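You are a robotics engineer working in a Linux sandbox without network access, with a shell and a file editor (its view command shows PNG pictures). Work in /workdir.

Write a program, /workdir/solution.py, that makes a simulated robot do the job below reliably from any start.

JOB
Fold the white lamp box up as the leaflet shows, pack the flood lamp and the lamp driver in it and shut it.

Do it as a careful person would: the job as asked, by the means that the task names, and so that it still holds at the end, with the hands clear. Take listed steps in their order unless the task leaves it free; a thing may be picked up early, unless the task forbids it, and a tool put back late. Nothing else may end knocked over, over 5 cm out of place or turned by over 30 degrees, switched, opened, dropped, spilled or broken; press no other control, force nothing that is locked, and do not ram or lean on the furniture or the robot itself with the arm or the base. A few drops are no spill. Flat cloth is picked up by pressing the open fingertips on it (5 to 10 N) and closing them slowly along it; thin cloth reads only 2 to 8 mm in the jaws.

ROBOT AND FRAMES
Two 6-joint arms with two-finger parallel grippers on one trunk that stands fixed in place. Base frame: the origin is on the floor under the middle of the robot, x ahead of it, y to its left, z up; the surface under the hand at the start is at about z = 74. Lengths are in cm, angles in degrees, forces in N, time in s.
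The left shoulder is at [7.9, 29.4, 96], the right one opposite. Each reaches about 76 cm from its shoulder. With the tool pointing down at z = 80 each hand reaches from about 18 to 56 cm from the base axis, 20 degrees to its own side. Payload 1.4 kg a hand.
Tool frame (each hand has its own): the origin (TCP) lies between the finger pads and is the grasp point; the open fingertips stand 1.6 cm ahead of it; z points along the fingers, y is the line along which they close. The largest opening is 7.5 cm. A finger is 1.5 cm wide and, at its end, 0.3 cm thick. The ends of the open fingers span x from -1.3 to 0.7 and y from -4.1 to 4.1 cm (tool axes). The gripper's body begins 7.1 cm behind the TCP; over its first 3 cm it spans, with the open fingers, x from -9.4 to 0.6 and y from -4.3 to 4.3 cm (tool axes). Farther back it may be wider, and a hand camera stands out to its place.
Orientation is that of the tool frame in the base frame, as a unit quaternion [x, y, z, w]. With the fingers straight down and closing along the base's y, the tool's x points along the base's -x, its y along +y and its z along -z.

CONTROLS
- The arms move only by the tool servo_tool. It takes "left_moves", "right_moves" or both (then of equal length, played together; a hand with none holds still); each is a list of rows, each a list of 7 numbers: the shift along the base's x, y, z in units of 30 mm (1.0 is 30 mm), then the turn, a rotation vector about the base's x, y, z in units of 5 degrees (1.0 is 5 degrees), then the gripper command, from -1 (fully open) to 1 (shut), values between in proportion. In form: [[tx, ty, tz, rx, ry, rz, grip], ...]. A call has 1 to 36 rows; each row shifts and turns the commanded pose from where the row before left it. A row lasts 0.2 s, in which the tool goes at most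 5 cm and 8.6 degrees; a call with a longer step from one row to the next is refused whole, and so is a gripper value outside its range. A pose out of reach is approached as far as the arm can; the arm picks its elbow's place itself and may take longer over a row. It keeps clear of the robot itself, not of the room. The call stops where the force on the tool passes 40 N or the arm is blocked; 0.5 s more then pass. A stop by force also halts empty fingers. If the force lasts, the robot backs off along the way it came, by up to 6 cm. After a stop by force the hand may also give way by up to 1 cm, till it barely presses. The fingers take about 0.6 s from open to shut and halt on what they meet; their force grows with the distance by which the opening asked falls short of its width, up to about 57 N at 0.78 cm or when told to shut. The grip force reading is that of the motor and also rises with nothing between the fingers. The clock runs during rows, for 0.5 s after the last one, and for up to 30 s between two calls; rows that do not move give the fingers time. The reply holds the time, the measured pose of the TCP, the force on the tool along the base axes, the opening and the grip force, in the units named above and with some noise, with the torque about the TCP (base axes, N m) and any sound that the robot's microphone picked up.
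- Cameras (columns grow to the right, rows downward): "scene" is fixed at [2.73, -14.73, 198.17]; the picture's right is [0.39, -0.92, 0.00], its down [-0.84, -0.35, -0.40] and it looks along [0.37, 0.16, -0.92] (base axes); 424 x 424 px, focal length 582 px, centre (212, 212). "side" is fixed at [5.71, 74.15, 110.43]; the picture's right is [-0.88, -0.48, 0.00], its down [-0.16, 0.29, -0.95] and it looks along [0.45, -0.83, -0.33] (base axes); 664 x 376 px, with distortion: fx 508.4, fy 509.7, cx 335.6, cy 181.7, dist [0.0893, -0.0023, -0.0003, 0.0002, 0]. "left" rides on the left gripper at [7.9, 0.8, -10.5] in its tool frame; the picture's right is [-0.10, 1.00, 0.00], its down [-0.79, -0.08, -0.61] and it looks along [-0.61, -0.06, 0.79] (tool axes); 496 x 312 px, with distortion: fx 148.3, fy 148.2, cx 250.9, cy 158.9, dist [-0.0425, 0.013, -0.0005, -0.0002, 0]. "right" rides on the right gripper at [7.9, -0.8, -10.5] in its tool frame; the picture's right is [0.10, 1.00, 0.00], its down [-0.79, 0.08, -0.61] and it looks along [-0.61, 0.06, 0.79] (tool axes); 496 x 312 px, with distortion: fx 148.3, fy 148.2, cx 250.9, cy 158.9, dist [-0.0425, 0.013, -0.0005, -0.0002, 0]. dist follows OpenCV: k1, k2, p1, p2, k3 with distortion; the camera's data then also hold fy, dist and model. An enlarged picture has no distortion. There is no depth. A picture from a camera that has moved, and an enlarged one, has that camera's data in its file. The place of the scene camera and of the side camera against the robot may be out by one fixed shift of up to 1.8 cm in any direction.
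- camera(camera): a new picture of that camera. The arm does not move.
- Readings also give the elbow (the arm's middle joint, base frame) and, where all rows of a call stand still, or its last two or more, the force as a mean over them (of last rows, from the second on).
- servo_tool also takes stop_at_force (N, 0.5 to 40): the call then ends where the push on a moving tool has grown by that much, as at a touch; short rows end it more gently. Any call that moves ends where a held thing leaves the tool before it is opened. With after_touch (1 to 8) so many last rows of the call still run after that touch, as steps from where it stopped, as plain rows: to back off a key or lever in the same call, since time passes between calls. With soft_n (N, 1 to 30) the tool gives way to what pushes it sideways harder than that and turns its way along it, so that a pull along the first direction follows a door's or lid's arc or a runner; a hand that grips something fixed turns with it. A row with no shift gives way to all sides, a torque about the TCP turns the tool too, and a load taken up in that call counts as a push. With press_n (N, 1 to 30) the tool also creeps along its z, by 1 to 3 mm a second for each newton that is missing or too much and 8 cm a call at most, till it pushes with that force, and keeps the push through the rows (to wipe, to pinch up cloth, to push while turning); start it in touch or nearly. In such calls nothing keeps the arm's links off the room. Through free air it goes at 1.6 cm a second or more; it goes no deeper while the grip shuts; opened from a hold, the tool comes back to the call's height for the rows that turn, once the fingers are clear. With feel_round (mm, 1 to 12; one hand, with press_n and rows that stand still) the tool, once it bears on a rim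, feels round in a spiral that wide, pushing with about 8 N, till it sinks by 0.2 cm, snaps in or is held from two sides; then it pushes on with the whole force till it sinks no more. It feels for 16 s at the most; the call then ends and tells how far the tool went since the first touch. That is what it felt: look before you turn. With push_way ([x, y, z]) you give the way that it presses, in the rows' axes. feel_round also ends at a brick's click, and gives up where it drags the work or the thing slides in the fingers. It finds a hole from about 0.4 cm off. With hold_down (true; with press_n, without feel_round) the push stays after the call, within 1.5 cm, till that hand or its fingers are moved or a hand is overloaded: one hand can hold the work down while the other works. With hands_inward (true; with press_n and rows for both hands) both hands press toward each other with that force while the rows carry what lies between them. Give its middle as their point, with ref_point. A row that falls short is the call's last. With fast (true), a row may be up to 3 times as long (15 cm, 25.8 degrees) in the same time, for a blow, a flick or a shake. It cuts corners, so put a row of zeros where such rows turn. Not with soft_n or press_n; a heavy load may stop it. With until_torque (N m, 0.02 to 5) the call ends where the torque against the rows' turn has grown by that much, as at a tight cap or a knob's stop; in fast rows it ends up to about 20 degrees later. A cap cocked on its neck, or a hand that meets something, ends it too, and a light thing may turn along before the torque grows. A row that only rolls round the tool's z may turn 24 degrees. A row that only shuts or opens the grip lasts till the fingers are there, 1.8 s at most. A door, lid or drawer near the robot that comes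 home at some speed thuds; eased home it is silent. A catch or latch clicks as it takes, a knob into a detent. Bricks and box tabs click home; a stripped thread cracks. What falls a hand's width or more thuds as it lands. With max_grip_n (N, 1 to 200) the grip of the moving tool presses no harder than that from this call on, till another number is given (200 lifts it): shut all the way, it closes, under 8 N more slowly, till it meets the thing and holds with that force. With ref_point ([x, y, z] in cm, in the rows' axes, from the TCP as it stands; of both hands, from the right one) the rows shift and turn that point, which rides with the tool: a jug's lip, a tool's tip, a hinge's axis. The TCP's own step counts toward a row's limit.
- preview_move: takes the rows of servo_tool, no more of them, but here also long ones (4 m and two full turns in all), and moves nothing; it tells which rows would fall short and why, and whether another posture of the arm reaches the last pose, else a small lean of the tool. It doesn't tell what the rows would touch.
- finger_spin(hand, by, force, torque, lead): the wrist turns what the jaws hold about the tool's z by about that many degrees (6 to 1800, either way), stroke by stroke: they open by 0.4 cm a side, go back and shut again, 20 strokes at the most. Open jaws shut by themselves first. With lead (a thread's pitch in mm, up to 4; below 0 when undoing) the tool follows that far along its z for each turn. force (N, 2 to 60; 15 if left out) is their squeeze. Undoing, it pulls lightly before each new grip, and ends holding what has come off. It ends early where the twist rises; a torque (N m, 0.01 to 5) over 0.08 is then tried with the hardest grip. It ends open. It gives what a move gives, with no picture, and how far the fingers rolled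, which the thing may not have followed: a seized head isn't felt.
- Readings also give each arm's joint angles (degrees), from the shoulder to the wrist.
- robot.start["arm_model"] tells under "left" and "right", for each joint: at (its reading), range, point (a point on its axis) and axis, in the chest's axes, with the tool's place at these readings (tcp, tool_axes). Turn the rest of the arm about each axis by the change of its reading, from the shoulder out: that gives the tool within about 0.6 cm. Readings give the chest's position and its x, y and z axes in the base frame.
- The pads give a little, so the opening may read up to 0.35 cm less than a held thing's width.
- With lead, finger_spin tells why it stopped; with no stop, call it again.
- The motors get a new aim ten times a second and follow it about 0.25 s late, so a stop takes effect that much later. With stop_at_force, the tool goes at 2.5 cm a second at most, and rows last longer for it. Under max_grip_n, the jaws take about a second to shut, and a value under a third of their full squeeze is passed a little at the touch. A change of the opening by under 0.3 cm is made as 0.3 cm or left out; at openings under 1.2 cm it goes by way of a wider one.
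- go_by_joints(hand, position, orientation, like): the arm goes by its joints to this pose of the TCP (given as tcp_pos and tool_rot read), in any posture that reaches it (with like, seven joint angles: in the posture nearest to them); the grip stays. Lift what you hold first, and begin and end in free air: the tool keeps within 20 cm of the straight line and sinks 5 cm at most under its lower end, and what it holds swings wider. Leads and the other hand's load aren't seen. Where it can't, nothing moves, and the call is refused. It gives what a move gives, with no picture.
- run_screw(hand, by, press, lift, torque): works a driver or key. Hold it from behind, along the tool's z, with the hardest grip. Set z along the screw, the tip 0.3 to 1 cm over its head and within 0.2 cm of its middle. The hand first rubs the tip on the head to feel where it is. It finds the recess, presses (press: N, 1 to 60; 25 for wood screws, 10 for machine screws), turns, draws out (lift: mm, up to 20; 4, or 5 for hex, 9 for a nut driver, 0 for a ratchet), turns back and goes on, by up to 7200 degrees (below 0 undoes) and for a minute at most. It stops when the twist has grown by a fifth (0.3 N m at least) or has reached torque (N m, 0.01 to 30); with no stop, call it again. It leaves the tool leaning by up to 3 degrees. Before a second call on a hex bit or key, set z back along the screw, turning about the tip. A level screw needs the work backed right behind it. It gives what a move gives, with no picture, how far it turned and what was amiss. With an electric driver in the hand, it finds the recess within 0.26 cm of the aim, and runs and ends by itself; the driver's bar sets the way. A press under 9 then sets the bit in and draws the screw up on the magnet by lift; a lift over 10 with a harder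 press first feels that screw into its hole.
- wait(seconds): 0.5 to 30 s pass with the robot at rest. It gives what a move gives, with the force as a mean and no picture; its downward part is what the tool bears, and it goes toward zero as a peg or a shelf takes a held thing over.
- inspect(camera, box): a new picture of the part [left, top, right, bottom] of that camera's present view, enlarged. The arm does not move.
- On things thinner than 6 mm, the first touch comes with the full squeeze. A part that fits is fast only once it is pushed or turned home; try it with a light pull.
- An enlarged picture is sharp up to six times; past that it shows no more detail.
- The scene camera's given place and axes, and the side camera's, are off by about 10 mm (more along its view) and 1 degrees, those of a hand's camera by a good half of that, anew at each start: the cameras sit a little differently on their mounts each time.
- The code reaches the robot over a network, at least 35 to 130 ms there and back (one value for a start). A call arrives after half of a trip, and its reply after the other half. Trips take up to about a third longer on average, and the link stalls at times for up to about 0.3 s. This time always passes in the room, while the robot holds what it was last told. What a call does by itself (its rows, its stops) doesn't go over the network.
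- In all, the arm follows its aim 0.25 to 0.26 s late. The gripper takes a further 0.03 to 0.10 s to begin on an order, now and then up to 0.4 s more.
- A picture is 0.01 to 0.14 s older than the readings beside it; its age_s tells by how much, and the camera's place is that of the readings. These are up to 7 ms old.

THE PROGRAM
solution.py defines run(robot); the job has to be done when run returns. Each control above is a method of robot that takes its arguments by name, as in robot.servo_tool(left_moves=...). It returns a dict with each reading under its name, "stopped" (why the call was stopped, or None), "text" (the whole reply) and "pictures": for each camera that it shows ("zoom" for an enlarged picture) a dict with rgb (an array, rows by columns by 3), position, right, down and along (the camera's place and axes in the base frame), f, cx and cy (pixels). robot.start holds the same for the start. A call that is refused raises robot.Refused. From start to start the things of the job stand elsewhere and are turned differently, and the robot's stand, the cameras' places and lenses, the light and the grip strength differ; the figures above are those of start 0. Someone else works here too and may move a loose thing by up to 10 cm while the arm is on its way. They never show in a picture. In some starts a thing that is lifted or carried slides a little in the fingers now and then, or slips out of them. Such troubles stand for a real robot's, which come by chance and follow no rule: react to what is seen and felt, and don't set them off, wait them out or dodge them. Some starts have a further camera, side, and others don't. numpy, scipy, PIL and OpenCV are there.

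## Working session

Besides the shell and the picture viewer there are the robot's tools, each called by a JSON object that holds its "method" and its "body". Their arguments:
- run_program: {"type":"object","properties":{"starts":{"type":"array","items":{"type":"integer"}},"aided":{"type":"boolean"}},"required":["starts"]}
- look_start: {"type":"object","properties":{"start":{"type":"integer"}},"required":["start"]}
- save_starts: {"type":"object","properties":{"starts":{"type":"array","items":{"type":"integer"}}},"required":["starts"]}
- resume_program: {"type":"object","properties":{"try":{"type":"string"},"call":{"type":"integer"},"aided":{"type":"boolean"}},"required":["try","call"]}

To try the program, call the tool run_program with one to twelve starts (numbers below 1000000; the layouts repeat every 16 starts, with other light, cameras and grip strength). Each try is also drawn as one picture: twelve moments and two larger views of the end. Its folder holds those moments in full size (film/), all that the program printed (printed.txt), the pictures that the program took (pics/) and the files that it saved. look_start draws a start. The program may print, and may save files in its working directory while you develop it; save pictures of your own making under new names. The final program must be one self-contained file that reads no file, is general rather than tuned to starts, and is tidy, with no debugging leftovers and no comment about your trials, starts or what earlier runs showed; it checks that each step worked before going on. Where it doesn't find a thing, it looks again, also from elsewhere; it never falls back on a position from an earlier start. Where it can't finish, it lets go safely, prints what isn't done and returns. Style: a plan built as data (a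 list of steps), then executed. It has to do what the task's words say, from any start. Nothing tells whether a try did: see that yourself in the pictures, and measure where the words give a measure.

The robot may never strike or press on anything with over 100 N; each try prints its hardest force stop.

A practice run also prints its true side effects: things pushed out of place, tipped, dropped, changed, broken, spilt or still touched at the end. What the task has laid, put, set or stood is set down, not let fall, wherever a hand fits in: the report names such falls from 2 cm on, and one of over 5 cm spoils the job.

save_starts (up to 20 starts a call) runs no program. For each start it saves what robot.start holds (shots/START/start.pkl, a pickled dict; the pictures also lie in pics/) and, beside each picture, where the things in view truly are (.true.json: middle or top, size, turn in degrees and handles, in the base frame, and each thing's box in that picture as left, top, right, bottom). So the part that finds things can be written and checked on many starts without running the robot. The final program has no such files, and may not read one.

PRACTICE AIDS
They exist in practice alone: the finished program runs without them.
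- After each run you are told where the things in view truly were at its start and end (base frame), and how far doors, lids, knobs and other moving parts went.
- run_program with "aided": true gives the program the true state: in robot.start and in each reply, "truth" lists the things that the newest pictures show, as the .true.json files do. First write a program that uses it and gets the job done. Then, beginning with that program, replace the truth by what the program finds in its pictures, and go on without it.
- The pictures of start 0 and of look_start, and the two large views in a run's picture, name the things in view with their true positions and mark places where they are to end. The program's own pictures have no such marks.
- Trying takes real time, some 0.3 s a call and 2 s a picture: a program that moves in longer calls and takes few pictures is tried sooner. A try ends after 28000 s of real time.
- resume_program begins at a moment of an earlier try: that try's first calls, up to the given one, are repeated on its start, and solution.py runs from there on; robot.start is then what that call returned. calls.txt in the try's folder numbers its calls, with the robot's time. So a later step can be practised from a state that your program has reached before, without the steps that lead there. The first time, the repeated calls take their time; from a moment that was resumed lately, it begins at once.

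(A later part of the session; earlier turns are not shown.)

```bash
cd /workdir; cat src/f_job.py src/f_kblank.py
```

```text
class Table:
    """What the pictures have shown of the table: where it is bare, and where its near edge runs."""

    def __init__(self, views, blank):
        self.grid = table_grid(1.0)
        bare = np.zeros(self.grid.shape[:2], bool)
        for view in views:
            bare |= view.read(view.card(), view.project(self.grid)) < -0.9
        bare = cv2.medianBlur(np.uint8(bare), 3)
        self.edge = float(np.percentile(np.argmax(bare[:, 26:106], axis=0), 30))
        self.bare = cv2.morphologyEx(bare | self.covered([blank], 1.0), cv2.MORPH_CLOSE, np.ones((11, 11)))
        self.bare[self.grid[..., 0] < self.edge] = 0
        self.room = cv2.distanceTransform(self.bare, cv2.DIST_L2, 5)
        ahead = self.bare | (self.grid[..., 0] < self.edge + 8) | (np.abs(self.grid[..., 1]) > 40)
        self.room_ahead = cv2.distanceTransform(np.uint8(ahead), cv2.DIST_L2, 5)

    def cells(self, points):
        return (np.asarray(points)[..., 1::-1] - self.grid[0, 0, 1::-1]).astype(np.float32)

    def covered(self, frames, margin):
        """The cells that the flat blank covers, or nearly, in any of these places."""
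        outside = np.ones(self.grid.shape[:2], np.uint8)
        for frame in frames:
            for panel in PANELS.values():
                cv2.fillPoly(outside, [np.int32(self.cells(frame.to_base(np.c_[panel[3], np.zeros(len(panel[3]))])).round())], 0)
        return np.uint8(cv2.distanceTransform(outside, cv2.DIST_L2, 5) <= margin)

    def read(self, image, points):
        return View.read(image, self.cells(np.reshape(points, (-1, 3))) + 0.5).min()

    def clearance(self, frame):
        return self.read(self.room_ahead, frame.to_base(OUTLINE))

    def has_room(self, pose):
        """Whether the fingertips are over bare table, and the hand clear of what stands behind."""
        return self.read(self.room, pose.tip) > 2.5 and self.read(self.room_ahead, pose.tip + pose.axes @ vec(-9.8, 0, -5.9)) > 1

    def backed_off(self, frame, clearance):
        """The frame, drawn toward the robot till the flat blank is that far from whatever stands behind it."""
        for back in np.arange(0, 20, 0.25):
            drawn = Frame(frame.x - back, frame.y, frame.yaw)
            if self.clearance(drawn) >= clearance:
                return drawn
        return frame

    def route(self, start, goal):
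        """Places of the blank on its way to the goal."""
        first, last, spin = start.to_base(MIDDLE), goal.to_base(MIDDLE), wrap(goal.yaw - start.yaw)
        count = int(max(abs(spin) / 5, np.linalg.norm(last - first) / 2)) + 1
        route = [start]
        for k in range(1, count + 1):
            yaw = start.yaw + spin * k / count
            frame = Frame(*(first + (last - first) * k / count - turn(z=yaw) @ MIDDLE)[:2], yaw)
            route.append(self.backed_off(frame, min(2.5, self.clearance(start) + 0.5 * k)))
        return route


BASE = Frame()
STAND_BY = (32, 24, 16, 0, 0, 0)
LOOKOUTS = ((32, 17, 20, 0, -5, 5), (42, 33, 15, 0, -22, 0), (29, 30, 15, 0, 12, 0), (36, 13, 21, 0, -25, 10))


class Hold(NamedTuple):
    """A hand that steadies the box: its way there and back, and where the box stood."""
    side: int
    way_in: list
    way_out: list
    box: Frame


class Job:
    """The robot, and what it knows of the box and the things."""

    def __init__(self, robot):
        self.robot, self.arms = robot, Arms(robot)
        self.eyes = Eyes(robot, self.arms)
        self.box, self.angles, self.views = None, dict.fromkeys(CREASES, 0.0), []
        self.table, self.goal, self.hold = None, None, None
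        self.items, self.packed, self.locked = {}, set(), set()

    def go(self, ways, frame=None, **pace):
        """Moves the hands through poses, given as such or as the arguments of Frame.pose."""
        frame = frame or self.box
        return self.arms.move({side: [pose if isinstance(pose, Pose) else frame.pose(side, *pose) for pose in way]
                               for side, way in ways.items()}, **pace)

    def look_from(self, pose, frame=BASE):
        self.go({side: [(*pose, WIDEST)] for side in NAME}, frame, step=4.5)
        return [self.eyes.look(side) for side in NAME]

    def stand_by(self, side):
        """A pose up and out of the way."""
        return BASE.pose(side, *STAND_BY, self.arms[side].aim.gap)

    def touch_down(self, poses):
        """The fingertips feel for the table at these poses."""
        self.go({side: [pose, pose._replace(push=vec(0, 0, -12))] for side, pose in poses.items()}, step=0.45)
        self.eyes.felt(poses)

    def see(self, usual=()):
        """Finds the box and the angles of its creases anew. usual: the angles that the last action usually leaves."""
        angles = {**self.angles, **dict(usual)}
        fast = [name for name in CREASES for side in self.locked
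                if name in ('front', 'back') or name.startswith(NAME[side]) and 'wing' not in name]
        movable = [name for name in CREASES if name not in fast and 'top' not in name]
        loose = [name for name in movable if name in usual or name in ('front', 'back') and angles[name] > 30]
        expected = vec(self.box.x, self.box.y, self.box.yaw, *(angles[name] for name in CREASES))
        spread = vec(0.6, 0.6, 2, *(0.3 if name in fast else 2 if 'top' in name else 10 if name in usual else 4 for name in CREASES))
        for lookout in (None, STAND_BY, LOOKOUTS[0]):
            if lookout:
                self.let_go()
            self.views = self.look_from(lookout) if lookout else [self.eyes.look(side) for side in NAME]
            fit = Fit(self.views, self.table, expected, spread)
            if lookout:
                fit.search()
            fit.settle(movable if lookout else loose)
            if fit.agrees():
                self.box, self.angles = Frame(*fit.state[:3]), dict(zip(CREASES, fit.state[3:]))
                return
        raise Trouble('the box is not to be made out')

    def holds(self, side, way_in):
        """Whether this hand has this hold, and the box has not slid away under it."""
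        tip = self.arms[side].aim.tip
        return bool(self.hold) and self.hold[:2] == (side, way_in) \
            and np.linalg.norm(self.box.from_base(tip) - self.hold.box.from_base(tip)) < 1.8

    def steady(self, side, way_in, grip, other, way_out=None, turned=0):
        """One hand takes hold of the box, unless it has that hold already, while the other goes to its own start.

        The poses are given in the box frame, turned by this angle.
        """
        for _ in range(3):
            if self.holds(side, way_in):
                return
            self.let_go()
            frame = self.box.moved(0, 0, turned)
            self.go({side: way_in[:-1], -side: [other]}, frame)
            self.go({side: way_in[-1:]}, frame, step=2)
            self.go({side: grip}, frame, step=0.45, max_grip_n=20)
            self.hold = Hold(side, way_in, [frame.pose(side, *pose) for pose in way_out or way_in[::-1]], self.box)
            self.see()
        if not self.holds(side, way_in):
            raise Trouble('the box gets away from the hand that is to steady it')

    def let_go(self):
        """The hand that steadies the box leaves it."""
        if self.hold:
            hold, self.hold = self.hold, None
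            self.go({hold.side: hold.way_out}, step=3, max_grip_n=200)
NOOKS = [(vec(x, side * y, 0), vec(cos(opening), side * sin(opening), 0)) for side in NAME
         for x, y, opening in ((5.65, 13.45, 45), (-5.65, 13.45, 135), (11.65, 10, 84), (21.65, 7.8, 50))] + [(vec(-10.7, 0, 0), vec(-1, 0, 0))]
STROKE_POSTURES = [(yaw, ahead, -3) for ahead in (0, -15, 15, -30) for yaw in (0, -30, 30)]


def over_blank(blank):
    x, y, _ = blank.to_base(MIDDLE)
    return Frame(np.clip(x, 30, 40), np.clip(y, -9, 9))


def survey(job):
    """Finds the flat blank, calibrates both arms on it from several postures, and maps the table."""
    views, blank = [], None
    for number, pose in enumerate(LOOKOUTS):
        if number < 2 or not blank:
            views += job.look_from(pose)
            blank = blank or job.eyes.find_blank(views[-2:])
    if not blank:
        return
    close = [view for pose in ((2, 16, 14, 0, -32, 5), (0, 13, 13, 20, -12, 35), (-1, 13, 13, -50, 0, 22))
             for view in job.look_from(pose, over_blank(blank))]
    job.box = job.eyes.find_blank(close, blank) or blank
    for view in views:
        job.eyes.place(view)
    job.table = Table(views + close, job.box)
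    note_items(job, views + close)
    side = LEFT if wrap(job.box.yaw) > 0 else RIGHT
    job.goal = job.table.backed_off(Frame(max(34, job.table.edge + 12), -4 * side, 88 * side), 2.5)


def plan_stroke(job, route):
    """Two opposite nooks in the flat blank's outline by which the hands can take it farthest along the route."""
    def reach(side, frames, half, posture):
        poses = (frame.pose(side, 0, half + 0.5, 0, *posture) for frame in frames)
        return next((k for k, (frame, pose) in enumerate(zip(frames, poses))
                     if abs(wrap(frame.yaw)) > 68 or not (job.table.has_room(pose) and job.arms[side].allows(pose))), len(frames))
    plans = []
    for (left, left_opening), (right, right_opening) in permutations(NOOKS, 2):
        half = np.linalg.norm(left - right) / 2
        line = (left - right) / (2 * half)
        if half < 11 or min(line @ left_opening, -line @ right_opening) < cos(40):
            continue
        yaw = np.degrees(np.arctan2(-line[0], line[1]))
        frames = [frame.moved(*(left + right)[:2] / 2, yaw) for frame in route]
        postures = {side: max(STROKE_POSTURES, key=lambda posture: reach(side, frames, half, posture)) for side in NAME}
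        openings = {LEFT: route[0].axes @ left_opening, RIGHT: route[0].axes @ right_opening}
        plans.append((frames[:min(reach(side, frames, half, postures[side]) for side in NAME)], half, postures, openings))
    return max(plans, key=lambda plan: (len(plan[0]), -max((abs(wrap(frame.yaw)) for frame in plan[0]), default=0)))


def stroke(job, frames, half, postures, openings):
    """Two fingertips slide on the table with the blank between them."""
    def pose(side, frame, squeeze, press, away=0.0, z=0.0):
        seated = frame.pose(side, 0, half, z, *postures[side], 0, (0, -squeeze, -press))
        return seated._replace(tip=seated.tip + away * openings[side])
    job.go({side: [pose(side, frames[0], 0, 0, 2, z) for z in (7, 1)] for side in NAME})
    job.touch_down({side: pose(side, frames[0], 0, 0, 2) for side in NAME})
    job.go({side: [pose(side, frames[0], *stage) for stage in ((0, 6, 2), (5, 6, 0))] for side in NAME}, step=0.45)
    ways = {}
    for side in NAME:
        way = [pose(side, frame, 4, 6) for frame in frames]
        pulls = np.gradient([pose.tip for pose in way], axis=0)
        pulls *= 3 / np.maximum(np.linalg.norm(pulls, axis=1, keepdims=True), 0.3)
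        ways[side] = [pose._replace(push=pose.push + pull) for pose, pull in zip(way, pulls)] + [way[-1]]
    job.go(ways, step=1.0)
    now = {side: arm.pose()._replace(gap=0.0) for side, arm in job.arms.items()}
    line = (now[LEFT].tip - now[RIGHT].tip) / (2 * half)
    job.go({side: [pose._replace(tip=pose.tip + side * away * line + vec(0, 0, up)) for away, up in ((0.5, 0), (1.5, 0.8), (2, 8))]
            for side, pose in now.items()}, step=1.5)


def place_blank(job):
    """Takes the flat blank toward its place, crosswise before the robot."""
    route = job.table.route(job.box, job.goal)
    frames, *grip = plan_stroke(job, route)
    if len(frames) < 2:
        raise Trouble('the hands cannot reach the flat blank')
    stroke(job, frames, *grip)
    guess = route[len(frames) - 1]
    for pose, frame in [((1, 13, 12, 0, -8, 15), over_blank(guess))] + [(pose, BASE) for pose in LOOKOUTS]:
        blank = job.eyes.find_blank(job.look_from(pose, frame), guess)
        if blank:
            job.box = blank
            return
    raise Trouble('the flat blank is not to be seen')


def blank_placed(job):
    return abs(wrap(job.goal.yaw - job.box.yaw)) < 8 and abs(job.goal.x - job.box.x) < 2.5 and abs(job.goal.y - job.box.y) < 3.5
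```

```bash
cd /workdir; cat src/g_fold.py
```

```text
FINGER_HALF = 0.3


def between(first, last, spacing=15):
    return np.linspace(first, last, int(abs(last - first) / spacing) + 2)


def outside(angle, radius):
    """Where a fingertip touches the outside of a panel folded by this angle: across from its crease, and above."""
    return radius * cos(angle) + FINGER_HALF * sin(angle), radius * sin(angle) - FINGER_HALF * cos(angle)


def pin(job, side, way_in, other, turned=0):
    """A fingertip keeps the floor pressed on the table."""
    x, y, _, *posture = way_in[-1]
    job.steady(side, way_in, [(x, y, CARD, *posture, 0, (0, 0, -force)) for force in (0, 15)], other, turned=turned)


def flick(job, side, frame, x, edge, radius, ahead=0):
    """A fingertip pushes against a flat panel's cut edge and carries it up by friction."""
    def pose(y, z, push=0, press=0):
        return x, y, z, 0, ahead * np.clip((z - 2) / 2.5, 0, 1), -5, 0, (0, -push, -press)
    y = edge + FINGER_HALF
    job.go({side: [pose(y + 1, 2), pose(y + 1, 1)]}, frame)
    job.touch_down({side: frame.pose(side, *pose(y + 1, 0))})
    job.go({side: [pose(y + 1, 0, 0, 5), pose(y, 0, 10, 5)]}, frame, step=0.45)
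    z = frame.from_base(job.arms[side].pose().tip)[2]
    way = [pose(y, z, 10, press) for press in (3.5, 2, 0.5, -1)]
    way += [pose(y + radius * (cos(angle) - 1), z + radius * sin(angle), push) for angle, push in ((10, 10), (20, 10), (30, 10), (45, 9), (62, 5))]
    job.go({side: way + [pose(y - 0.85 * radius, 0.8 * radius, 1)]}, frame, step=2)
    job.go({side: [pose(y - 0.5 * radius, 0.95 * radius), (x, y + 2, 5, 0, ahead / 2, 30)]}, frame)


def hoist(job, side, frame, x, ahead, crease, edge, angle):
    """Pinches the raised end of a row of panels, swings the row up about its first crease, drawn taut, and lets it back."""
    def pose(at, pull, gap=0.0, beyond=0.0):
        radius = edge - crease - 1.8 + beyond
        return (x, crease + radius * cos(at), radius * sin(at), 0, ahead * min(at / 50, 1), np.interp(at, (10, 100), (45, 0)), gap,
                (0, pull * cos(at), pull * sin(at)))
    job.go({side: [(x, edge + 0.6, 5.1, 0, 0, 45, 4), (x, edge - 2.2, 2.3, 0, 0, 45, 4)]}, frame, step=2)
    job.go({side: [(x, edge - 2.2, 2.3, 0, 0, 45, gap) for gap in (3, 2, 1, 0, 0, 0)]}, frame, max_grip_n=200)
    job.go({side: [pose(at, 5) for at in between(20, angle, 10)] + [pose(angle, 5)] + [pose(at, 3) for at in between(angle, 55, 20)]}, frame, step=2.5)
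    job.go({side: [pose(55, 0, 3)] * 3 + [pose(55, 0, 3, 4)]}, frame)


def crosswise(job):
    """The side on which the lid lies, and a frame with the left hand's +y or the right hand's -y toward its end of the blank."""
    side = LEFT if wrap(job.box.yaw) > 0 else RIGHT
    return side, job.box.moved(0, 0, -90 * side)


def wall_arc(x, first, last, force, leans):
    """A fingertip on the outside of the front or back wall takes it from one angle to another."""
    way = []
    for angle in between(first, last):
        across, z = outside(angle, 4.2)
        slant = np.interp(angle, (0, 90, 120), (150, 60, 30))
        way.append((x, HALF_WIDTH + across, z, 0, 0, np.interp(angle, (40, 90, 130), leans), 0, (0, -force * sin(slant), -force * cos(slant))))
    return way


def pin_for_back(job):
    side = crosswise(job)[0]
    pin(job, -side, [(0, 8, 9, 0, 0, 25), (0, -1.5, 7, 0, 0, 32), (0, -1.5, 1, 0, 0, 32)], (0, 29, 9), -90 * side)


def flick_tuck(job):
    pin_for_back(job)
    flick(job, *crosswise(job), 0, 26.95, 5.6)
    job.see({'tuck': 36})


def lift_back(job):
    pin_for_back(job)
    hoist(job, *crosswise(job), 0, -20, HALF_WIDTH, 26.85, 106)
    job.see({'back': 43, 'tuck': 8})


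def pin_for_front(job):
    side = crosswise(job)[0]
    way_in = [(0, 20, 23, 0, -15, 40), (0, 8, 22, 0, -20, 30), (0, 3, 13, 0, -10, 20), (0.5, 1.5, 6, 0, 0, 20), (0.5, 1.5, 1, 0, 0, 20)]
    pin(job, side, way_in, (2.5, 15, 9), -90 * side)


def flick_front(job):
    pin_for_front(job)
    side, frame = crosswise(job)
    flick(job, -side, frame, 2.5, 11.3, HEIGHT)
    job.see({'front': 35})


def fold_front_and_back(job):
    """Each wall is taken far beyond upright; lying on the floor, it serves to hold the box while the other is folded."""
    pin_for_front(job)
    lid_side, frame = crosswise(job)
    side = -lid_side
    leans = (50, 35, 45)
    job.go({side: [(0, 13, 3, 0, 0, 45)] + wall_arc(0, 12, 90, 1, leans) + wall_arc(0, 100, 145, 4, leans)}, frame, step=2)
    across, z = outside(152, 4.2)
    job.go({side: [(0, HALF_WIDTH + across, z, 0, 0, out, 0, (0, 0, -force)) for out, force in ((45, 8), (58, 14))]}, frame, step=0.6)
    job.let_go()
    job.go({lid_side: [(0, 27, 14, 0, 0, 45), (0, 23, 5, 0, 0, 55), (0, 13, 3, 0, 0, 55)]}, frame)
    leans = (55, 42, 30)
    job.go({lid_side: wall_arc(0, 40, 90, 1, leans) + wall_arc(0, 100, 138, 4, leans)}, frame, step=1.5)
    job.go({side: [(0, HALF_WIDTH + across, z, 0, 0, 58)] + wall_arc(0, 140, 70, 0, (65, 65, 62)) + [(0, 14, 4, 0, 0, 60), (0, 22, 10, 0, 0, 30)]}, frame, step=2)
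    job.go({lid_side: [(0, HALF_WIDTH + across, z, 0, 0, 30, 0, (0, -1, -force)) for force in (6, 15)]}, frame, step=0.6)
    job.arms.call('wait', seconds=10)
    job.go({lid_side: wall_arc(0, 150, 70, 0, leans) + [(0, 15, 5, 0, 0, 45), (0, 22, 12, 0, 0, 10)]}, frame, step=1.5)
    job.see({'front': 82, 'back': 88, **{name: -14 for name in CREASES if 'ear' in name}})


WORK_PLACE = Frame(40.3, 0, 0)


def square(job):
    x, y, _ = WORK_PLACE.from_base(job.box.origin)
    return abs(wrap(job.box.yaw)) < 7 and abs(x) < 1.7 and abs(y) < 3.5


def square_box(job):
    """The hand on the lid's side takes the front wall, and brings the box to the work place with the lid away from the robot."""
    job.let_go()
    side, start, goal = crosswise(job)[0], job.box, WORK_PLACE
    spin, wall = wrap(start.yaw), -HALF_WIDTH - 0.2 - 2 * cos(job.angles['front'])

    def pose(box, z, gap):
        return box.pose(side, wall, 2.8, z, -90, 0, 22, gap)
    over_lid = [(-4, 20, 25, 0, -25, 15), (-5, -2, 25, 0, -25, 0, 6)]
    way_in = over_lid if abs(spin) > 45 else [start.pose(side, -7, 16, 14, -45, -10, 22, 6)]
    job.go({side: way_in + [pose(start, 13, 6), pose(start, 8, 6)], -side: [job.stand_by(-side)]}, Frame(start.x, start.y))
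    job.go({side: [pose(start, 4, gap) for gap in (6, 4, 2, 1, 0, 0)]}, step=1.5, max_grip_n=200)
    last = -np.clip(0.25 * spin, -3.5, 3.5)
    route = [Frame(*(start.origin + (goal.origin - start.origin) * share ** 2)[:2], spin + (last - spin) * share) for share in np.linspace(0, 1, 10)]
    job.go({side: [pose(box, 4, 0) for box in route] + [pose(route[-1], z, gap) for z, gap in ((4, 0), (4, 2), (4, 4), (4, 4), (9, 4))]}, step=2, swing=5)
    job.go({side: [(-6, 16, 13, -30, -10, 15)]}, goal)
    job.box = goal
    job.see()


EAR_POSTURES = {'back': ((25, 7, 47), (20, -12, 55), (25, -44, 40), (22, -48, 33)),
                'front': ((66, -20, 33), (65, -12, 32), (64, -5, 31), (62, 5, 30))}
EAR_OVERFOLD = {'back': 158, 'front': 148}
WALL_SIGN = {'back': 1, 'front': -1}
BY_FRONT_WALL, CLEAR_OF_WALLS = (-2.2, 3.4, 0, -22, 17), (-0.5, 3.9, -85, -14, 26)
BESIDE_BOX = (-3, 21.5, 14, 0, -25, 20)


def pin_floor(job, side, hold):
    """Comes down between the walls, along the fingers."""
    x, y, yaw, ahead, out = hold
    way_in = [(x + back * sin(ahead), y + across * sin(out) - 0.3 * (z > 1), z, yaw, ahead, out) for z, back, across in ((13, 5, 4), (5, 2, 0), (1, 0, 0))]
    pin(job, side, [BESIDE_BOX] + way_in, BESIDE_BOX)


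def fold_ear(job, side, wall):
    """A fingertip takes an ear far round its upright crease, and lets it spring back."""
    pin_floor(job, -side, BY_FRONT_WALL)
    name, sign = f'{NAME[side]} {wall} ear', WALL_SIGN[wall]

    def pose(angle, force=0.0, radius=3.2, off=0.0):
        angles = {**job.angles, f'left {wall} ear': angle, wall: np.interp(angle, (90, 150), (job.angles[wall], min(job.angles[wall], 62)))}
        tip = on_panel(angles, f'left {wall} ear', (sign * (HALF_WIDTH + np.interp(angle, (90, 150), (2.6, 2.1))), EAR_HINGE + radius, -0.35 - off))
        low = max(2.9 - tip[2], 0) * (angle < 90)
        tip += vec(sign * cos(angles[wall]) / sin(angles[wall]), 0, 1) * low
        posture = [np.interp(angle, (0, 45, 90, 150), values) for values in zip(*EAR_POSTURES[wall])]
        return (*tip, *posture, 0, (-sign * force * cos(angle), -force * sin(angle), 0))
    start = min(job.angles[name], 90)
    entry = pose(start, 0, 7, 1.5)
    job.go({side: [(entry[0], max(entry[1], 16), 8, entry[3], min(entry[4], -3), entry[5]), entry, pose(start, 0, 3.2, 1.2)]})
    last = EAR_OVERFOLD[wall]
    job.go({side: [pose(angle, np.interp(angle, (0, 150), (1, 2.5))) for angle in between(start, last)] + [pose(last, 2.5)] * 14}, step=1.2)
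    job.go({side: [pose(angle) for angle in between(last - 8, 70, 20)] + [(pose(70)[0], 15, 6, *pose(70)[3:])]}, step=2)
    job.see({name: 90})


def right_front(job, side):
    """Pushes the front wall upright, from outside, near its end."""
    pin_floor(job, -side, CLEAR_OF_WALLS)
    posture = (66, -25, 40)

    def pose(angle, y, force=0.0):
        across, z = outside(angle, 3.6)
        return -HALF_WIDTH - across - 0.3, y, z, *posture, 0, (force, 0, 0)
    start = job.angles['front'] - 22
    job.go({side: [(-9, 20, 10, *posture), pose(start, 13), pose(start, 6.8)]})
    job.go({side: [pose(angle, 6.8, 1.5) for angle in between(start, 95)] + [pose(95, 6.8, 1.5)] * 3}, step=1)
    job.go({side: [pose(60, 6.8), pose(60, 13), (-7, 20, 12, 30, -25, 30)]}, step=2.5)
    job.see({'front': 89})


def right_back(job, side):
    """Pushes the back wall upright, from outside, reaching in under the lid's wing."""
    pin_floor(job, -side, CLEAR_OF_WALLS)

    def pose(angle, y, force=0.0):
        across, z = outside(angle, 3.6)
        return HALF_WIDTH + across + 0.3, y, z + (y - 7) * 0.3, 0, 4, 67, 0, (-force, 0, 0)
    start = job.angles['back'] - 22
    job.go({side: [(3, 21, 11, 0, -15, 45), pose(start, 16), pose(start, 12), pose(start, 7)]})
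    job.go({side: [pose(angle, 7, 1.5) for angle in between(start, 104)] + [pose(104, 7, 1.5)] * 8}, step=1)
    job.go({side: [pose(66, 7), pose(66, 12), pose(66, 16), (3, 22, 10, 0, -10, 40)]}, step=2.5)
    job.see({'back': 91})


def jaws(job, side, stages, lean=26):
    """Poses of a hand that closes across a side wall. A stage: the upper fingertip's y and z, opening, outward lean and push."""
    def pose(y, z, gap, out, push=0, press=0):
        place = job.box.pose(side, -1.7, y + gap / 2 * cos(out), z - gap / 2 * sin(out), gap=gap, push=(0, -push, -press))
        return place._replace(axes=job.box.axes @ turn(-side * out) @ turn(y=-lean) @ DOWN)
    return {side: [pose(*stage) for stage in stages]}


def side_angles(side, **angles):
    return {f'{NAME[side]} {part}': angle for part, angle in angles.items()}


def flick_side(job, side):
    """Lifts the inner wall's end off the table."""
    pin_floor(job, -side, CLEAR_OF_WALLS)
    flick(job, side, job.box, -2.5, 21.3, 6, -20)
    job.see(side_angles(side, inner=32))


def lift_side(job, side):
    pin_floor(job, -side, CLEAR_OF_WALLS)
    hoist(job, side, job.box, -2, -24, HALF_LENGTH, 21.3, 92)
    job.see(side_angles(side, outer=43, inner=16))


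def iron(job, side, way_in, push, press):
    """The shut fingers, lying across the upright side wall, press its narrow top flat."""
    pressing = (6.6, 6.1, 0, 65, push, press)
    lean = next((lean for lean in (26, 23, 20, 17) if job.arms[side].allows(jaws(job, side, [pressing], lean)[side][0])), 14)
    for stages, step in way_in + [([(6.6, 6.4, 0, 65, push / 3, 3), pressing], 0.5)]:
        job.go(jaws(job, side, stages, lean), step=step)
    job.arms.call('wait', seconds=4)
    job.go(jaws(job, side, ((6.6, 6.1, 0, 65, 1, 2), (7.6, 7.6, 0, 65), (11, 9, 0, 65)), lean), step=1.5)


def crease_top(job, side):
    """Takes the row of side panels upright by the inner wall, and creases the top."""
    pin_floor(job, -side, CLEAR_OF_WALLS)
    arc = [(HALF_LENGTH + radius * cos(angle), radius * sin(angle), 0, 65) for angle, radius in ((45, 8.1), (60, 8.2), (75, 8.3), (90, 8.5))]
    iron(job, side, [([(22, 10, 0, 45), (20, 5.5, 0, 60), (15.5, 4.3, 0, 64)], 3.5), (arc + [(6.9, 8.2, 0, 65), (6.6, 7, 0, 65)], 1.2)], 6, 21)
    job.see(side_angles(side, outer=49, top=52, inner=40))


def note_lock(job, side):
    if job.arms.clicks:
        job.locked.add(side)
        job.angles.update({name: 90.0 for name in ('front', 'back', f'{NAME[side]} front ear', f'{NAME[side]} back ear')})
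    job.see(side_angles(side, outer=90, top=90, inner=90))


def roll_side(job, side):
    """The lower fingertip backs the outer wall while the upper one rolls the inner wall down over the ears.

    The fingers then pinch the rolled wall and push it down till its tab clicks into the floor's slot.
    """
    pin_floor(job, -side, CLEAR_OF_WALLS)
    job.arms.clicks = 0
    job.go(jaws(job, side, ((12, 9.5, 6, 62), (9, 8.4, 6, 62), (6.2, 7.4, 5.6, 60))), step=1.5, max_grip_n=200)
    job.go(jaws(job, side, ((4.9, 7.4, 5.7, 47), (4.9, 6.5, 5, 42), (5, 5.3, 4.3, 34), (5.3, 4.2, 3.6, 22), (5.8, 3.3, 2.9, 12),
                            (6.4, 2.8, 2.3, 4), (7.2, 2.8, 1.5, 0))), step=0.6, swing=4)
    job.go(jaws(job, side, [(8, 3, 0.7, 0)] * 3))
    job.go(jaws(job, side, [(8.35, 3, 0, 0)] * 4), max_grip_n=15)
    for force in (16, 21, 26):
        if not job.arms.clicks:
            job.go(jaws(job, side, [(8.35, 3, 0, 0, 0, force)] * 2), step=0.4)
    job.arms.call('wait', seconds=2)
    job.go(jaws(job, side, [(8.35, 2.6, 0, 0, 0, 8), (6.85, 2.6, 3, 0, 0, 3), (6.85, 2.6, 3, 0), (6.85, 2.8, 3, 0)]), step=1.5, max_grip_n=200)
    job.go({side: [(-4.5, 8.35, 9, 0, -26, 0, 3), BESIDE_BOX]}, step=2)
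    note_lock(job, side)


def press_home(job, side):
    """Presses on the top of a wall that is rolled but has not clicked."""
    pin_floor(job, -side, CLEAR_OF_WALLS)
    job.arms.clicks = 0
    for force in (21, 28, 34):
        if not job.arms.clicks:
            iron(job, side, [([(12, 10, 0, 65), (6.6, 8, 0, 65)], 2)], 1, force)
    job.go({side: [BESIDE_BOX]})
    note_lock(job, side)
```

```bash
cd /workdir; cat src/f_litems.py src/h_shut.py src/z_run.py src/zz_run.py
```

```text
PACKING_LEAN = -35
PICKING_LEANS = [(ahead, out) for out in (0, -12, 12, -22, 22) for ahead in (-25, -10, 5, -40, 20, 35)]
PACKED_AT = {LAMP: (0.2, 2.3), DRIVER: (0.2, -3.6)}


def note_items(job, views):
    """Keeps the clearest sighting of the lamp and of the driver."""
    for view in views:
        for name, item in find_items(view).items():
            if name not in job.items or item.misfit < job.items[name].misfit:
                job.items[name] = item


def locate(job, name):
    """The item as last seen, or else as seen from one lookout after another."""
    for pose in LOOKOUTS:
        if name not in job.items:
            job.go({side: [job.stand_by(side)] for side in NAME})
            note_items(job, job.look_from(pose))
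    if name not in job.items:
        raise Trouble(f'the {name} is not to be seen')
    return job.items[name]


def grasp(job, item, leans):
    """The handiest way to take the item across a width that fits: the hand, a frame on the item and the hand's posture."""
    side = LEFT if item.frame.y > 0 else RIGHT
    frames = [item.frame.moved(0, 0, yaw) for yaw in (0, 90, 180, 270) if item.size[1 - yaw // 90 % 2] < 6]
    frames.sort(key=lambda frame: abs(wrap(frame.yaw + 25 * side)))
    return next(((side, frame, (0, *lean)) for lean in leans for frame in frames
                 if all(job.arms[side].allows(frame.pose(side, 0, 0, z, 0, *lean)) for z in (0, 9))), None)


def look_closely(job, side, name):
    view = job.eyes.look(side)
    middle = view.project(job.items.pop(name).frame.to_base([0, 0, 1]))
    left, top = np.clip(middle - [80, 50], 0, [336, 212]).astype(int).tolist()
    item = find_items(job.eyes.look(side, [left, top, left + 160, top + 100])).get(name) or find_items(view).get(name)
    if item:
        job.items[name] = item
    return item


def pick(job, name, leans):
    """Takes the item off the table. Returns the hand and its lean ahead, or None if it has not got it."""
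    planned = grasp(job, locate(job, name), leans)
    if not planned:
        raise Trouble(f'the {name} is out of reach')
    side, hover, posture = planned
    job.go({side: [(0, 0, 9, *posture, WIDEST)], -side: [job.stand_by(-side)]}, hover, step=4.5)
    item = look_closely(job, side, name)
    seen = item and grasp(job, item, [posture[1:]])
    if not seen or seen[0] != side or np.linalg.norm(seen[1].origin - hover.origin) > 3:
        return None
    frame, opening = seen[1], min(SIZE[name][1] + 2.5, WIDEST)
    low = 0.9 + abs(sin(posture[2]))
    job.go({side: [(0, 0, z, *posture, opening) for z in (7, 4)]}, frame)
    job.go({side: [(0, 0, low, *posture, opening)]}, frame, step=1.0)
    job.go({side: [(0, 0, low, *posture)] * 7 + [(0, 0, 2.7, *posture)]}, frame, step=1.0, carrying=True, max_grip_n=40)
    if holds(job, side, name):
        return side, posture[1]
    drop_hold(job, side)
    return None


def holds(job, side, name):
    return any(-0.7 < job.arms[side].gap - width < 0.4 for width in SIZE[name][:2])


def drop_hold(job, side):
    """The hand opens and rises from where it is."""
    here = job.arms[side].aim._replace(gap=WIDEST, push=np.zeros(3))
    job.go({side: [here] * 4 + [here._replace(tip=vec(*here.tip[:2], max(here.tip[2], TABLE + 10)))]}, max_grip_n=200)


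def set_down(job, side, name, way, frame, z, lean):
    """Carries the item along the way and sets it down at the frame. Returns whether the hand kept hold of it till then."""
    for poses, step in ((way, 2.5), ([(0, 0, z + 2, 0, lean)], 1.5), ([(0, 0, z, 0, lean)] * 2, 0.5)):
        job.go({side: poses}, frame, step=step, carrying=True)
        if not holds(job, side, name):
            drop_hold(job, side)
            return False
    opening = job.arms[side].gap + 1
    job.go({side: [(0, 0, z, 0, lean, 0, opening)] * 4 + [(-0.3, 0, z + 3, 0, lean, 0, opening)]}, frame, step=1.0, max_grip_n=200)
    job.go({side: [(-2, 0, 10, 0, lean, 0, opening)]}, frame)
    return True


def busy_cells(job):
    """Where on the table the blank and the hands will pass."""
    grid = job.table.grid
    busy = np.uint8(np.hypot(grid[..., 0] - 38, grid[..., 1]) < 30)
    return busy if job.locked else busy | job.table.covered(job.table.route(job.box, job.goal), 6.5)


def handy(job, name):
    return name in job.items and bool(grasp(job, job.items[name], [(PACKING_LEAN, 0)]))


def parked(job, name):
    """Whether the item is handy and, while the box is still to be folded, out of the way."""
    return handy(job, name) and bool(job.locked or not job.table.read(np.float32(busy_cells(job)), job.items[name].frame.origin))


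def park(job, name):
    """Sets the item aside, where it is out of the way and handy."""
    job.let_go()
    locate(job, name)
    held = not parked(job, name) and pick(job, name, PICKING_LEANS)
    if not held:
        return
    side, lean = held
    grid, item = job.table.grid, job.items.pop(name)
    free = (busy_cells(job) == 0) & (job.table.room > 6) & (grid[..., 0] > 35) & (grid[..., 0] < 54)
    for other in job.items.values():
        free &= np.linalg.norm(grid - other.frame.origin, axis=2) > 11
    spot = Frame(*min(grid[free], key=lambda point: np.linalg.norm(point[:2] - [41, 33 * side]), default=(41, 33 * side))[:2])
    if set_down(job, side, name, [(0, 0, 2.7, 0, lean)], spot, 0.8, lean):
        job.items[name] = item._replace(frame=spot)


def contents(job):
    """How many square cm of the box's mouth show something dark to the two hands, from their stand-by poses."""
    job.let_go()
    job.go({side: [job.stand_by(side)] for side in NAME})
    job.see()
    mouth = job.box.to_base(corners(np.arange(-4.6, 4.7, 0.2), np.arange(-7.6, 7.7, 0.2), [HEIGHT]))
    shades = [view.read(view.light / np.percentile(view.light, 97) + 1 - view.clear, view.project(mouth)) for view in job.views]
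    return 0.04 * np.count_nonzero(np.less(shades, 0.3))


def pack(job, name):
    before = contents(job)
    held = pick(job, name, [(PACKING_LEAN, 0)])
    if not held:
        return
    side, lean = held
    del job.items[name]
    spot, lifted = job.box.moved(*PACKED_AT[name]), job.arms[side].aim
    way = [lifted._replace(tip=lifted.tip + vec(0, 0, 3)), (-1, 16, 8.7, 0, lean), (-0.5, 0, 8.7, 0, lean)]
    placed = set_down(job, side, name, way, spot, 1.1, lean)
    if contents(job) > before + 1.5 or placed:
        job.packed.add(name)
LID_X, LID_HINGE = HALF_WIDTH, HEIGHT + 0.1
BESIDE_LID = (2, 21, 15, -80, 0, 55)
WING_OVERFOLD, TUCK_OVERFOLD = 165, 125


def across_lid(stages):
    """Poses of a hand that reaches in from the side and closes across the upright lid.

    A stage: how far the front and the rear pad are before the lid, the fingertips' y and z, and their push toward the middle.
    """
    def pose(front, rear, y, z, push=0):
        return LID_X - (front + rear) / 2, y, z, -90, 0, 75, front - rear, (0, -push, 0)
    return [pose(*stage) for stage in stages]


def hold_lid(job, side):
    """Pinches the lid across its flat wing."""
    job.steady(side, [BESIDE_LID] + across_lid([(2, -2, 16, 12), (2, -2, 6.2, 10)]), across_lid([(0, 0, 6.2, 10)] * 5), BESIDE_LID,
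               across_lid([(1.5, -1.5, 6.2, 10)] * 3 + [(1.5, -1.5, 15.5, 11)]) + [BESIDE_LID])


def hold_front(job, side):
    """Pinches the front wall."""
    def pose(z, gap):
        return -HALF_WIDTH, 4 + (z - 4.5) * 0.5, z, -90, 0, 32, gap
    beside = (-5, 19, 15, -75, 0, 40, 3.5)
    job.steady(side, [beside, pose(9, 3.5), pose(4.5, 3.5)], [pose(4.5, 0)] * 5, BESIDE_LID, [pose(4.5, 3)] * 3 + [pose(10, 3), beside])


def fold_wing(job, side):
    """The front fingertip sweeps a wing round till it nearly lies on the lid, which the rear finger backs."""
    def stage(angle, push=0):
        radius = np.interp(angle, (135, 165), (3.4, 3.0))
        front = radius * sin(angle) + np.interp(angle, (0, 90, 180), (-0.6, 0, 0.2))
        rear = min(front, np.interp(angle, (135, 160), (-1.3, -0.2)))
        return front, rear, WING_HINGE + radius * cos(angle) + np.interp(angle, (0, 90, 180), (0, 0.45, 0)), 9.8, push * (angle > 80)
    other_flat = job.angles[f'{NAME[-side]} wing'] < 15
    (hold_lid if other_flat else hold_front)(job, -side)
    job.go({side: [BESIDE_LID] + across_lid([(-2.5, -2.5, 15.5, 10.5)])}, step=2.5, max_grip_n=200)
    job.go({side: across_lid([(-2.5, -2.5, 11.2, 9.8)])}, step=1)
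    job.go({side: across_lid([stage(angle, 2) for angle in between(0, WING_OVERFOLD)] + [stage(WING_OVERFOLD, 2)] * 8)}, step=0.8)
    job.go({side: across_lid([stage(angle) for angle in between(WING_OVERFOLD, 70)] + [(3.2, -1.2, 16, 12)]) + [BESIDE_LID]}, step=1.5)
    job.go({side: [BESIDE_BOX]})
    job.see({f'{NAME[side]} wing': 86})


def way_of(angle):
    """The direction of a panel that is turned this far from upright toward the front."""
    return vec(-sin(angle), 0, cos(angle))


def on_lid(lid, y, posture, force=0.0, radius=7.5, off=0.0):
    """A fingertip on the outside of the lid."""
    normal = way_of(lid - 90)
    return (*(vec(LID_X, y, LID_HINGE) + radius * way_of(lid) + (0.45 + off) * normal), *posture, 0, -force * normal)


def on_tuck(lid, tuck, y, posture, force=0.0, radius=4.0, off=0.0):
    """A fingertip on the outside of the tuck flap."""
    normal = way_of(lid + tuck - 90)
    tip = vec(LID_X, y, LID_HINGE) + LID_DEPTH * way_of(lid) + radius * way_of(lid + tuck) + (0.45 + off) * normal
    return (*tip, *posture, 0, -force * normal)


def lid_angle(job):
    return job.angles['lid'] + job.angles['back'] - 90


def fold_tuck(job):
    """A fingertip sweeps the tuck flap forward and down."""
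    (hold_lid if job.angles['right wing'] < 15 else hold_front)(job, RIGHT)
    lid, start, posture = lid_angle(job), job.angles['tuck'], (0, -5, 55)
    job.go({LEFT: [(6, 18, 20, *posture), on_tuck(lid, start, 9, posture, off=2), on_tuck(lid, start, 2, posture, off=1.5)]})
    way = [on_tuck(lid, angle, 2, posture, 2) for angle in between(start, TUCK_OVERFOLD)]
    job.go({LEFT: way + way[-1:] * 3}, step=1.0)
    job.go({LEFT: [on_tuck(lid, angle, 2, posture) for angle in between(TUCK_OVERFOLD, 50)] + [(0, 17, 22, *posture)]}, step=2)
    job.see({'tuck': 65})


def shut_lid(job):
    """The left fingertip steers the tuck flap in behind the front wall; the right one follows the lid and presses it down.

    The two stay in one line, so that they do not turn the box.
    """
    job.let_go()
    job.see()
    lid, tuck = lid_angle(job), job.angles['tuck']
    steering, pressing = (-70, -25, 35), (0, 0, 50)
    steer, follow = partial(on_tuck, y=SHUT_Y, posture=steering, radius=3.7), partial(on_lid, y=-SHUT_Y, posture=pressing)
    lids = between(np.clip(lid + 15, 18, 58), 60, 8)
    job.go({LEFT: [(-2, 16, 22, *steering), steer(lid, tuck, off=1.5)], RIGHT: [(7, 17, 17, *pressing), follow(lid, off=2)]})
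    job.go({LEFT: [steer(lid + share * 4, tuck + share * (90 - tuck), force=share) for share in (0, 0.5, 1)]
            + [steer(min(lid + 8, 58), 105, force=1.3), steer(lids[0] - 3, 116, force=1.3)]}, step=0.6)
    job.go({RIGHT: [follow(lids[0] - 8)]}, step=1.0)
    job.go({LEFT: [steer(angle, 116, force=1.3) for angle in lids], RIGHT: [follow(angle, force=1.2) for angle in (*lids, 66, 72)]}, step=0.7)
    job.go({LEFT: [(x, SHUT_Y, z, *steering) for x, z in ((-5, 8), (-8, 9))]}, step=0.8)
    job.go({LEFT: [(-6, 18, 14, *steering)]})
    job.go({RIGHT: [follow(angle, force=force) for angle, force in ((82, 2), (90, 3), (92, 6))]}, step=0.6)
    job.arms.call('wait', seconds=4)
    job.go({RIGHT: [follow(90), follow(90, off=3), (-2, 18, 14, *pressing)]}, step=1.5)
    job.go({side: [job.stand_by(side)] for side in NAME})
    job.see({'lid': 91, 'tuck': 88})


SHUT_Y = -1
class Step(NamedTuple):
    """What is to be done, how, and by what it is known to be done; needs: the steps whose results each try relies on."""
    title: str
    action: Callable
    done: Callable
    tries: int = 3
    needs: tuple = ()


def at_least(angle, *names):
    return lambda job: sum(job.angles[name] for name in names) >= angle


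SQUARE = Step('set the box square before the robot', square_box, square)


def parking_step(name):
    return Step(f'set the {name} aside', partial(park, name=name), partial(parked, name=name), 6)


def wall_steps():
    lay = Step('lay the flat box crosswise', place_blank, blank_placed, 7)
    end = Step('lift the end of the lid', flick_tuck, at_least(15, 'back', 'lid', 'tuck'), 6)
    back = Step('raise the back wall', lift_back, at_least(30, 'back'), 3, (end,))
    front = Step('raise the front wall', flick_front, at_least(20, 'front'), 6)
    both = Step('fold the front and back walls up', fold_front_and_back, lambda job: min(job.angles['front'], job.angles['back']) > 62, 2)
    return [lay, end, back, front, both, SQUARE]


def ear_step(side, wall):
    name = f'{NAME[side]} {wall} ear'
    return Step(f'fold the {name} in', partial(fold_ear, side=side, wall=wall), at_least(76, name), 3, (SQUARE,))


def side_steps(side):
    name = f'{NAME[side]} side wall'
    outer, top, inner = (f'{NAME[side]} {part}' for part in ('outer', 'top', 'inner'))
    front = Step('set the front wall upright', partial(right_front, side=side), at_least(85, 'front'), 3, (SQUARE,))
    back = Step('set the back wall upright', partial(right_back, side=side), at_least(85, 'back'), 3, (SQUARE,))
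    end = Step(f'lift the end of the {name}', partial(flick_side, side=side), at_least(20, outer, top, inner), 6, (SQUARE,))
    lift = Step(f'raise the {name}', partial(lift_side, side=side), at_least(30, outer), 3, (end, SQUARE))
    crease = Step(f'crease the top of the {name}', partial(crease_top, side=side), at_least(62, top, inner), 2, (SQUARE,))
    roll = Step(f'roll the {name} over the ears', partial(roll_side, side=side), at_least(250, outer, top, inner), 3, (SQUARE,))
    lock = Step(f'lock the {name}', partial(press_home, side=side), lambda job: side in job.locked, 2, (roll,))
    return [front, back, end, lift, crease, roll, lock]


def packing_step(name):
    return Step(f'pack the {name}', partial(pack, name=name), lambda job: name in job.packed, 6, (parking_step(name),))


def lid_steps():
    left, right = (Step(f'fold the {NAME[side]} wing in', partial(fold_wing, side=side), at_least(76, f'{NAME[side]} wing'), 4, (SQUARE,))
                   for side in (LEFT, RIGHT))
    tuck = Step('fold the tuck flap', fold_tuck, at_least(50, 'tuck'), 3, (SQUARE,))
    return [left, tuck, right, Step('shut the lid', shut_lid, at_least(85, 'lid'), 3, (left, tuck, right, SQUARE))]


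def make_plan():
    return [Step('find the flat box', survey, lambda job: job.table is not None, 2),
            parking_step(DRIVER), parking_step(LAMP),
            *wall_steps(),
            *(ear_step(side, wall) for side in (LEFT, RIGHT) for wall in ('back', 'front')),
            *side_steps(RIGHT), *side_steps(LEFT),
            packing_step(LAMP), packing_step(DRIVER),
            *lid_steps()]


def carry_out(job, step):
    for _ in range(step.tries):
        if step.done(job):
            return
        for earlier in step.needs:
            carry_out(job, earlier)
        step.action(job)
    if not step.done(job):
        raise Trouble(f'could not {step.title}')
def leave(job):
    """Sets down what is carried, lets go and draws both hands clear."""
    with suppress(Trouble):
        job.let_go()
    for side, arm in job.arms.items():
        with suppress(Trouble):
            if arm.gap > arm.aim.gap + 2:
                job.go({side: [arm.aim._replace(tip=vec(*arm.aim.tip[:2], TABLE + 0.8))]}, step=0.5, stop_at_force=10)
            drop_hold(job, side)
            job.go({side: [job.stand_by(side)]})


def run(robot):
    job, plan = Job(robot), make_plan()
    for number, step in enumerate(plan):
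        try:
            carry_out(job, step)
        except Trouble as trouble:
            leave(job)
            print(f'Stopped: {trouble}. Not done:', '; '.join(later.title for later in plan[number:]))
            return
    print('The box is folded up, packed and shut.')
```

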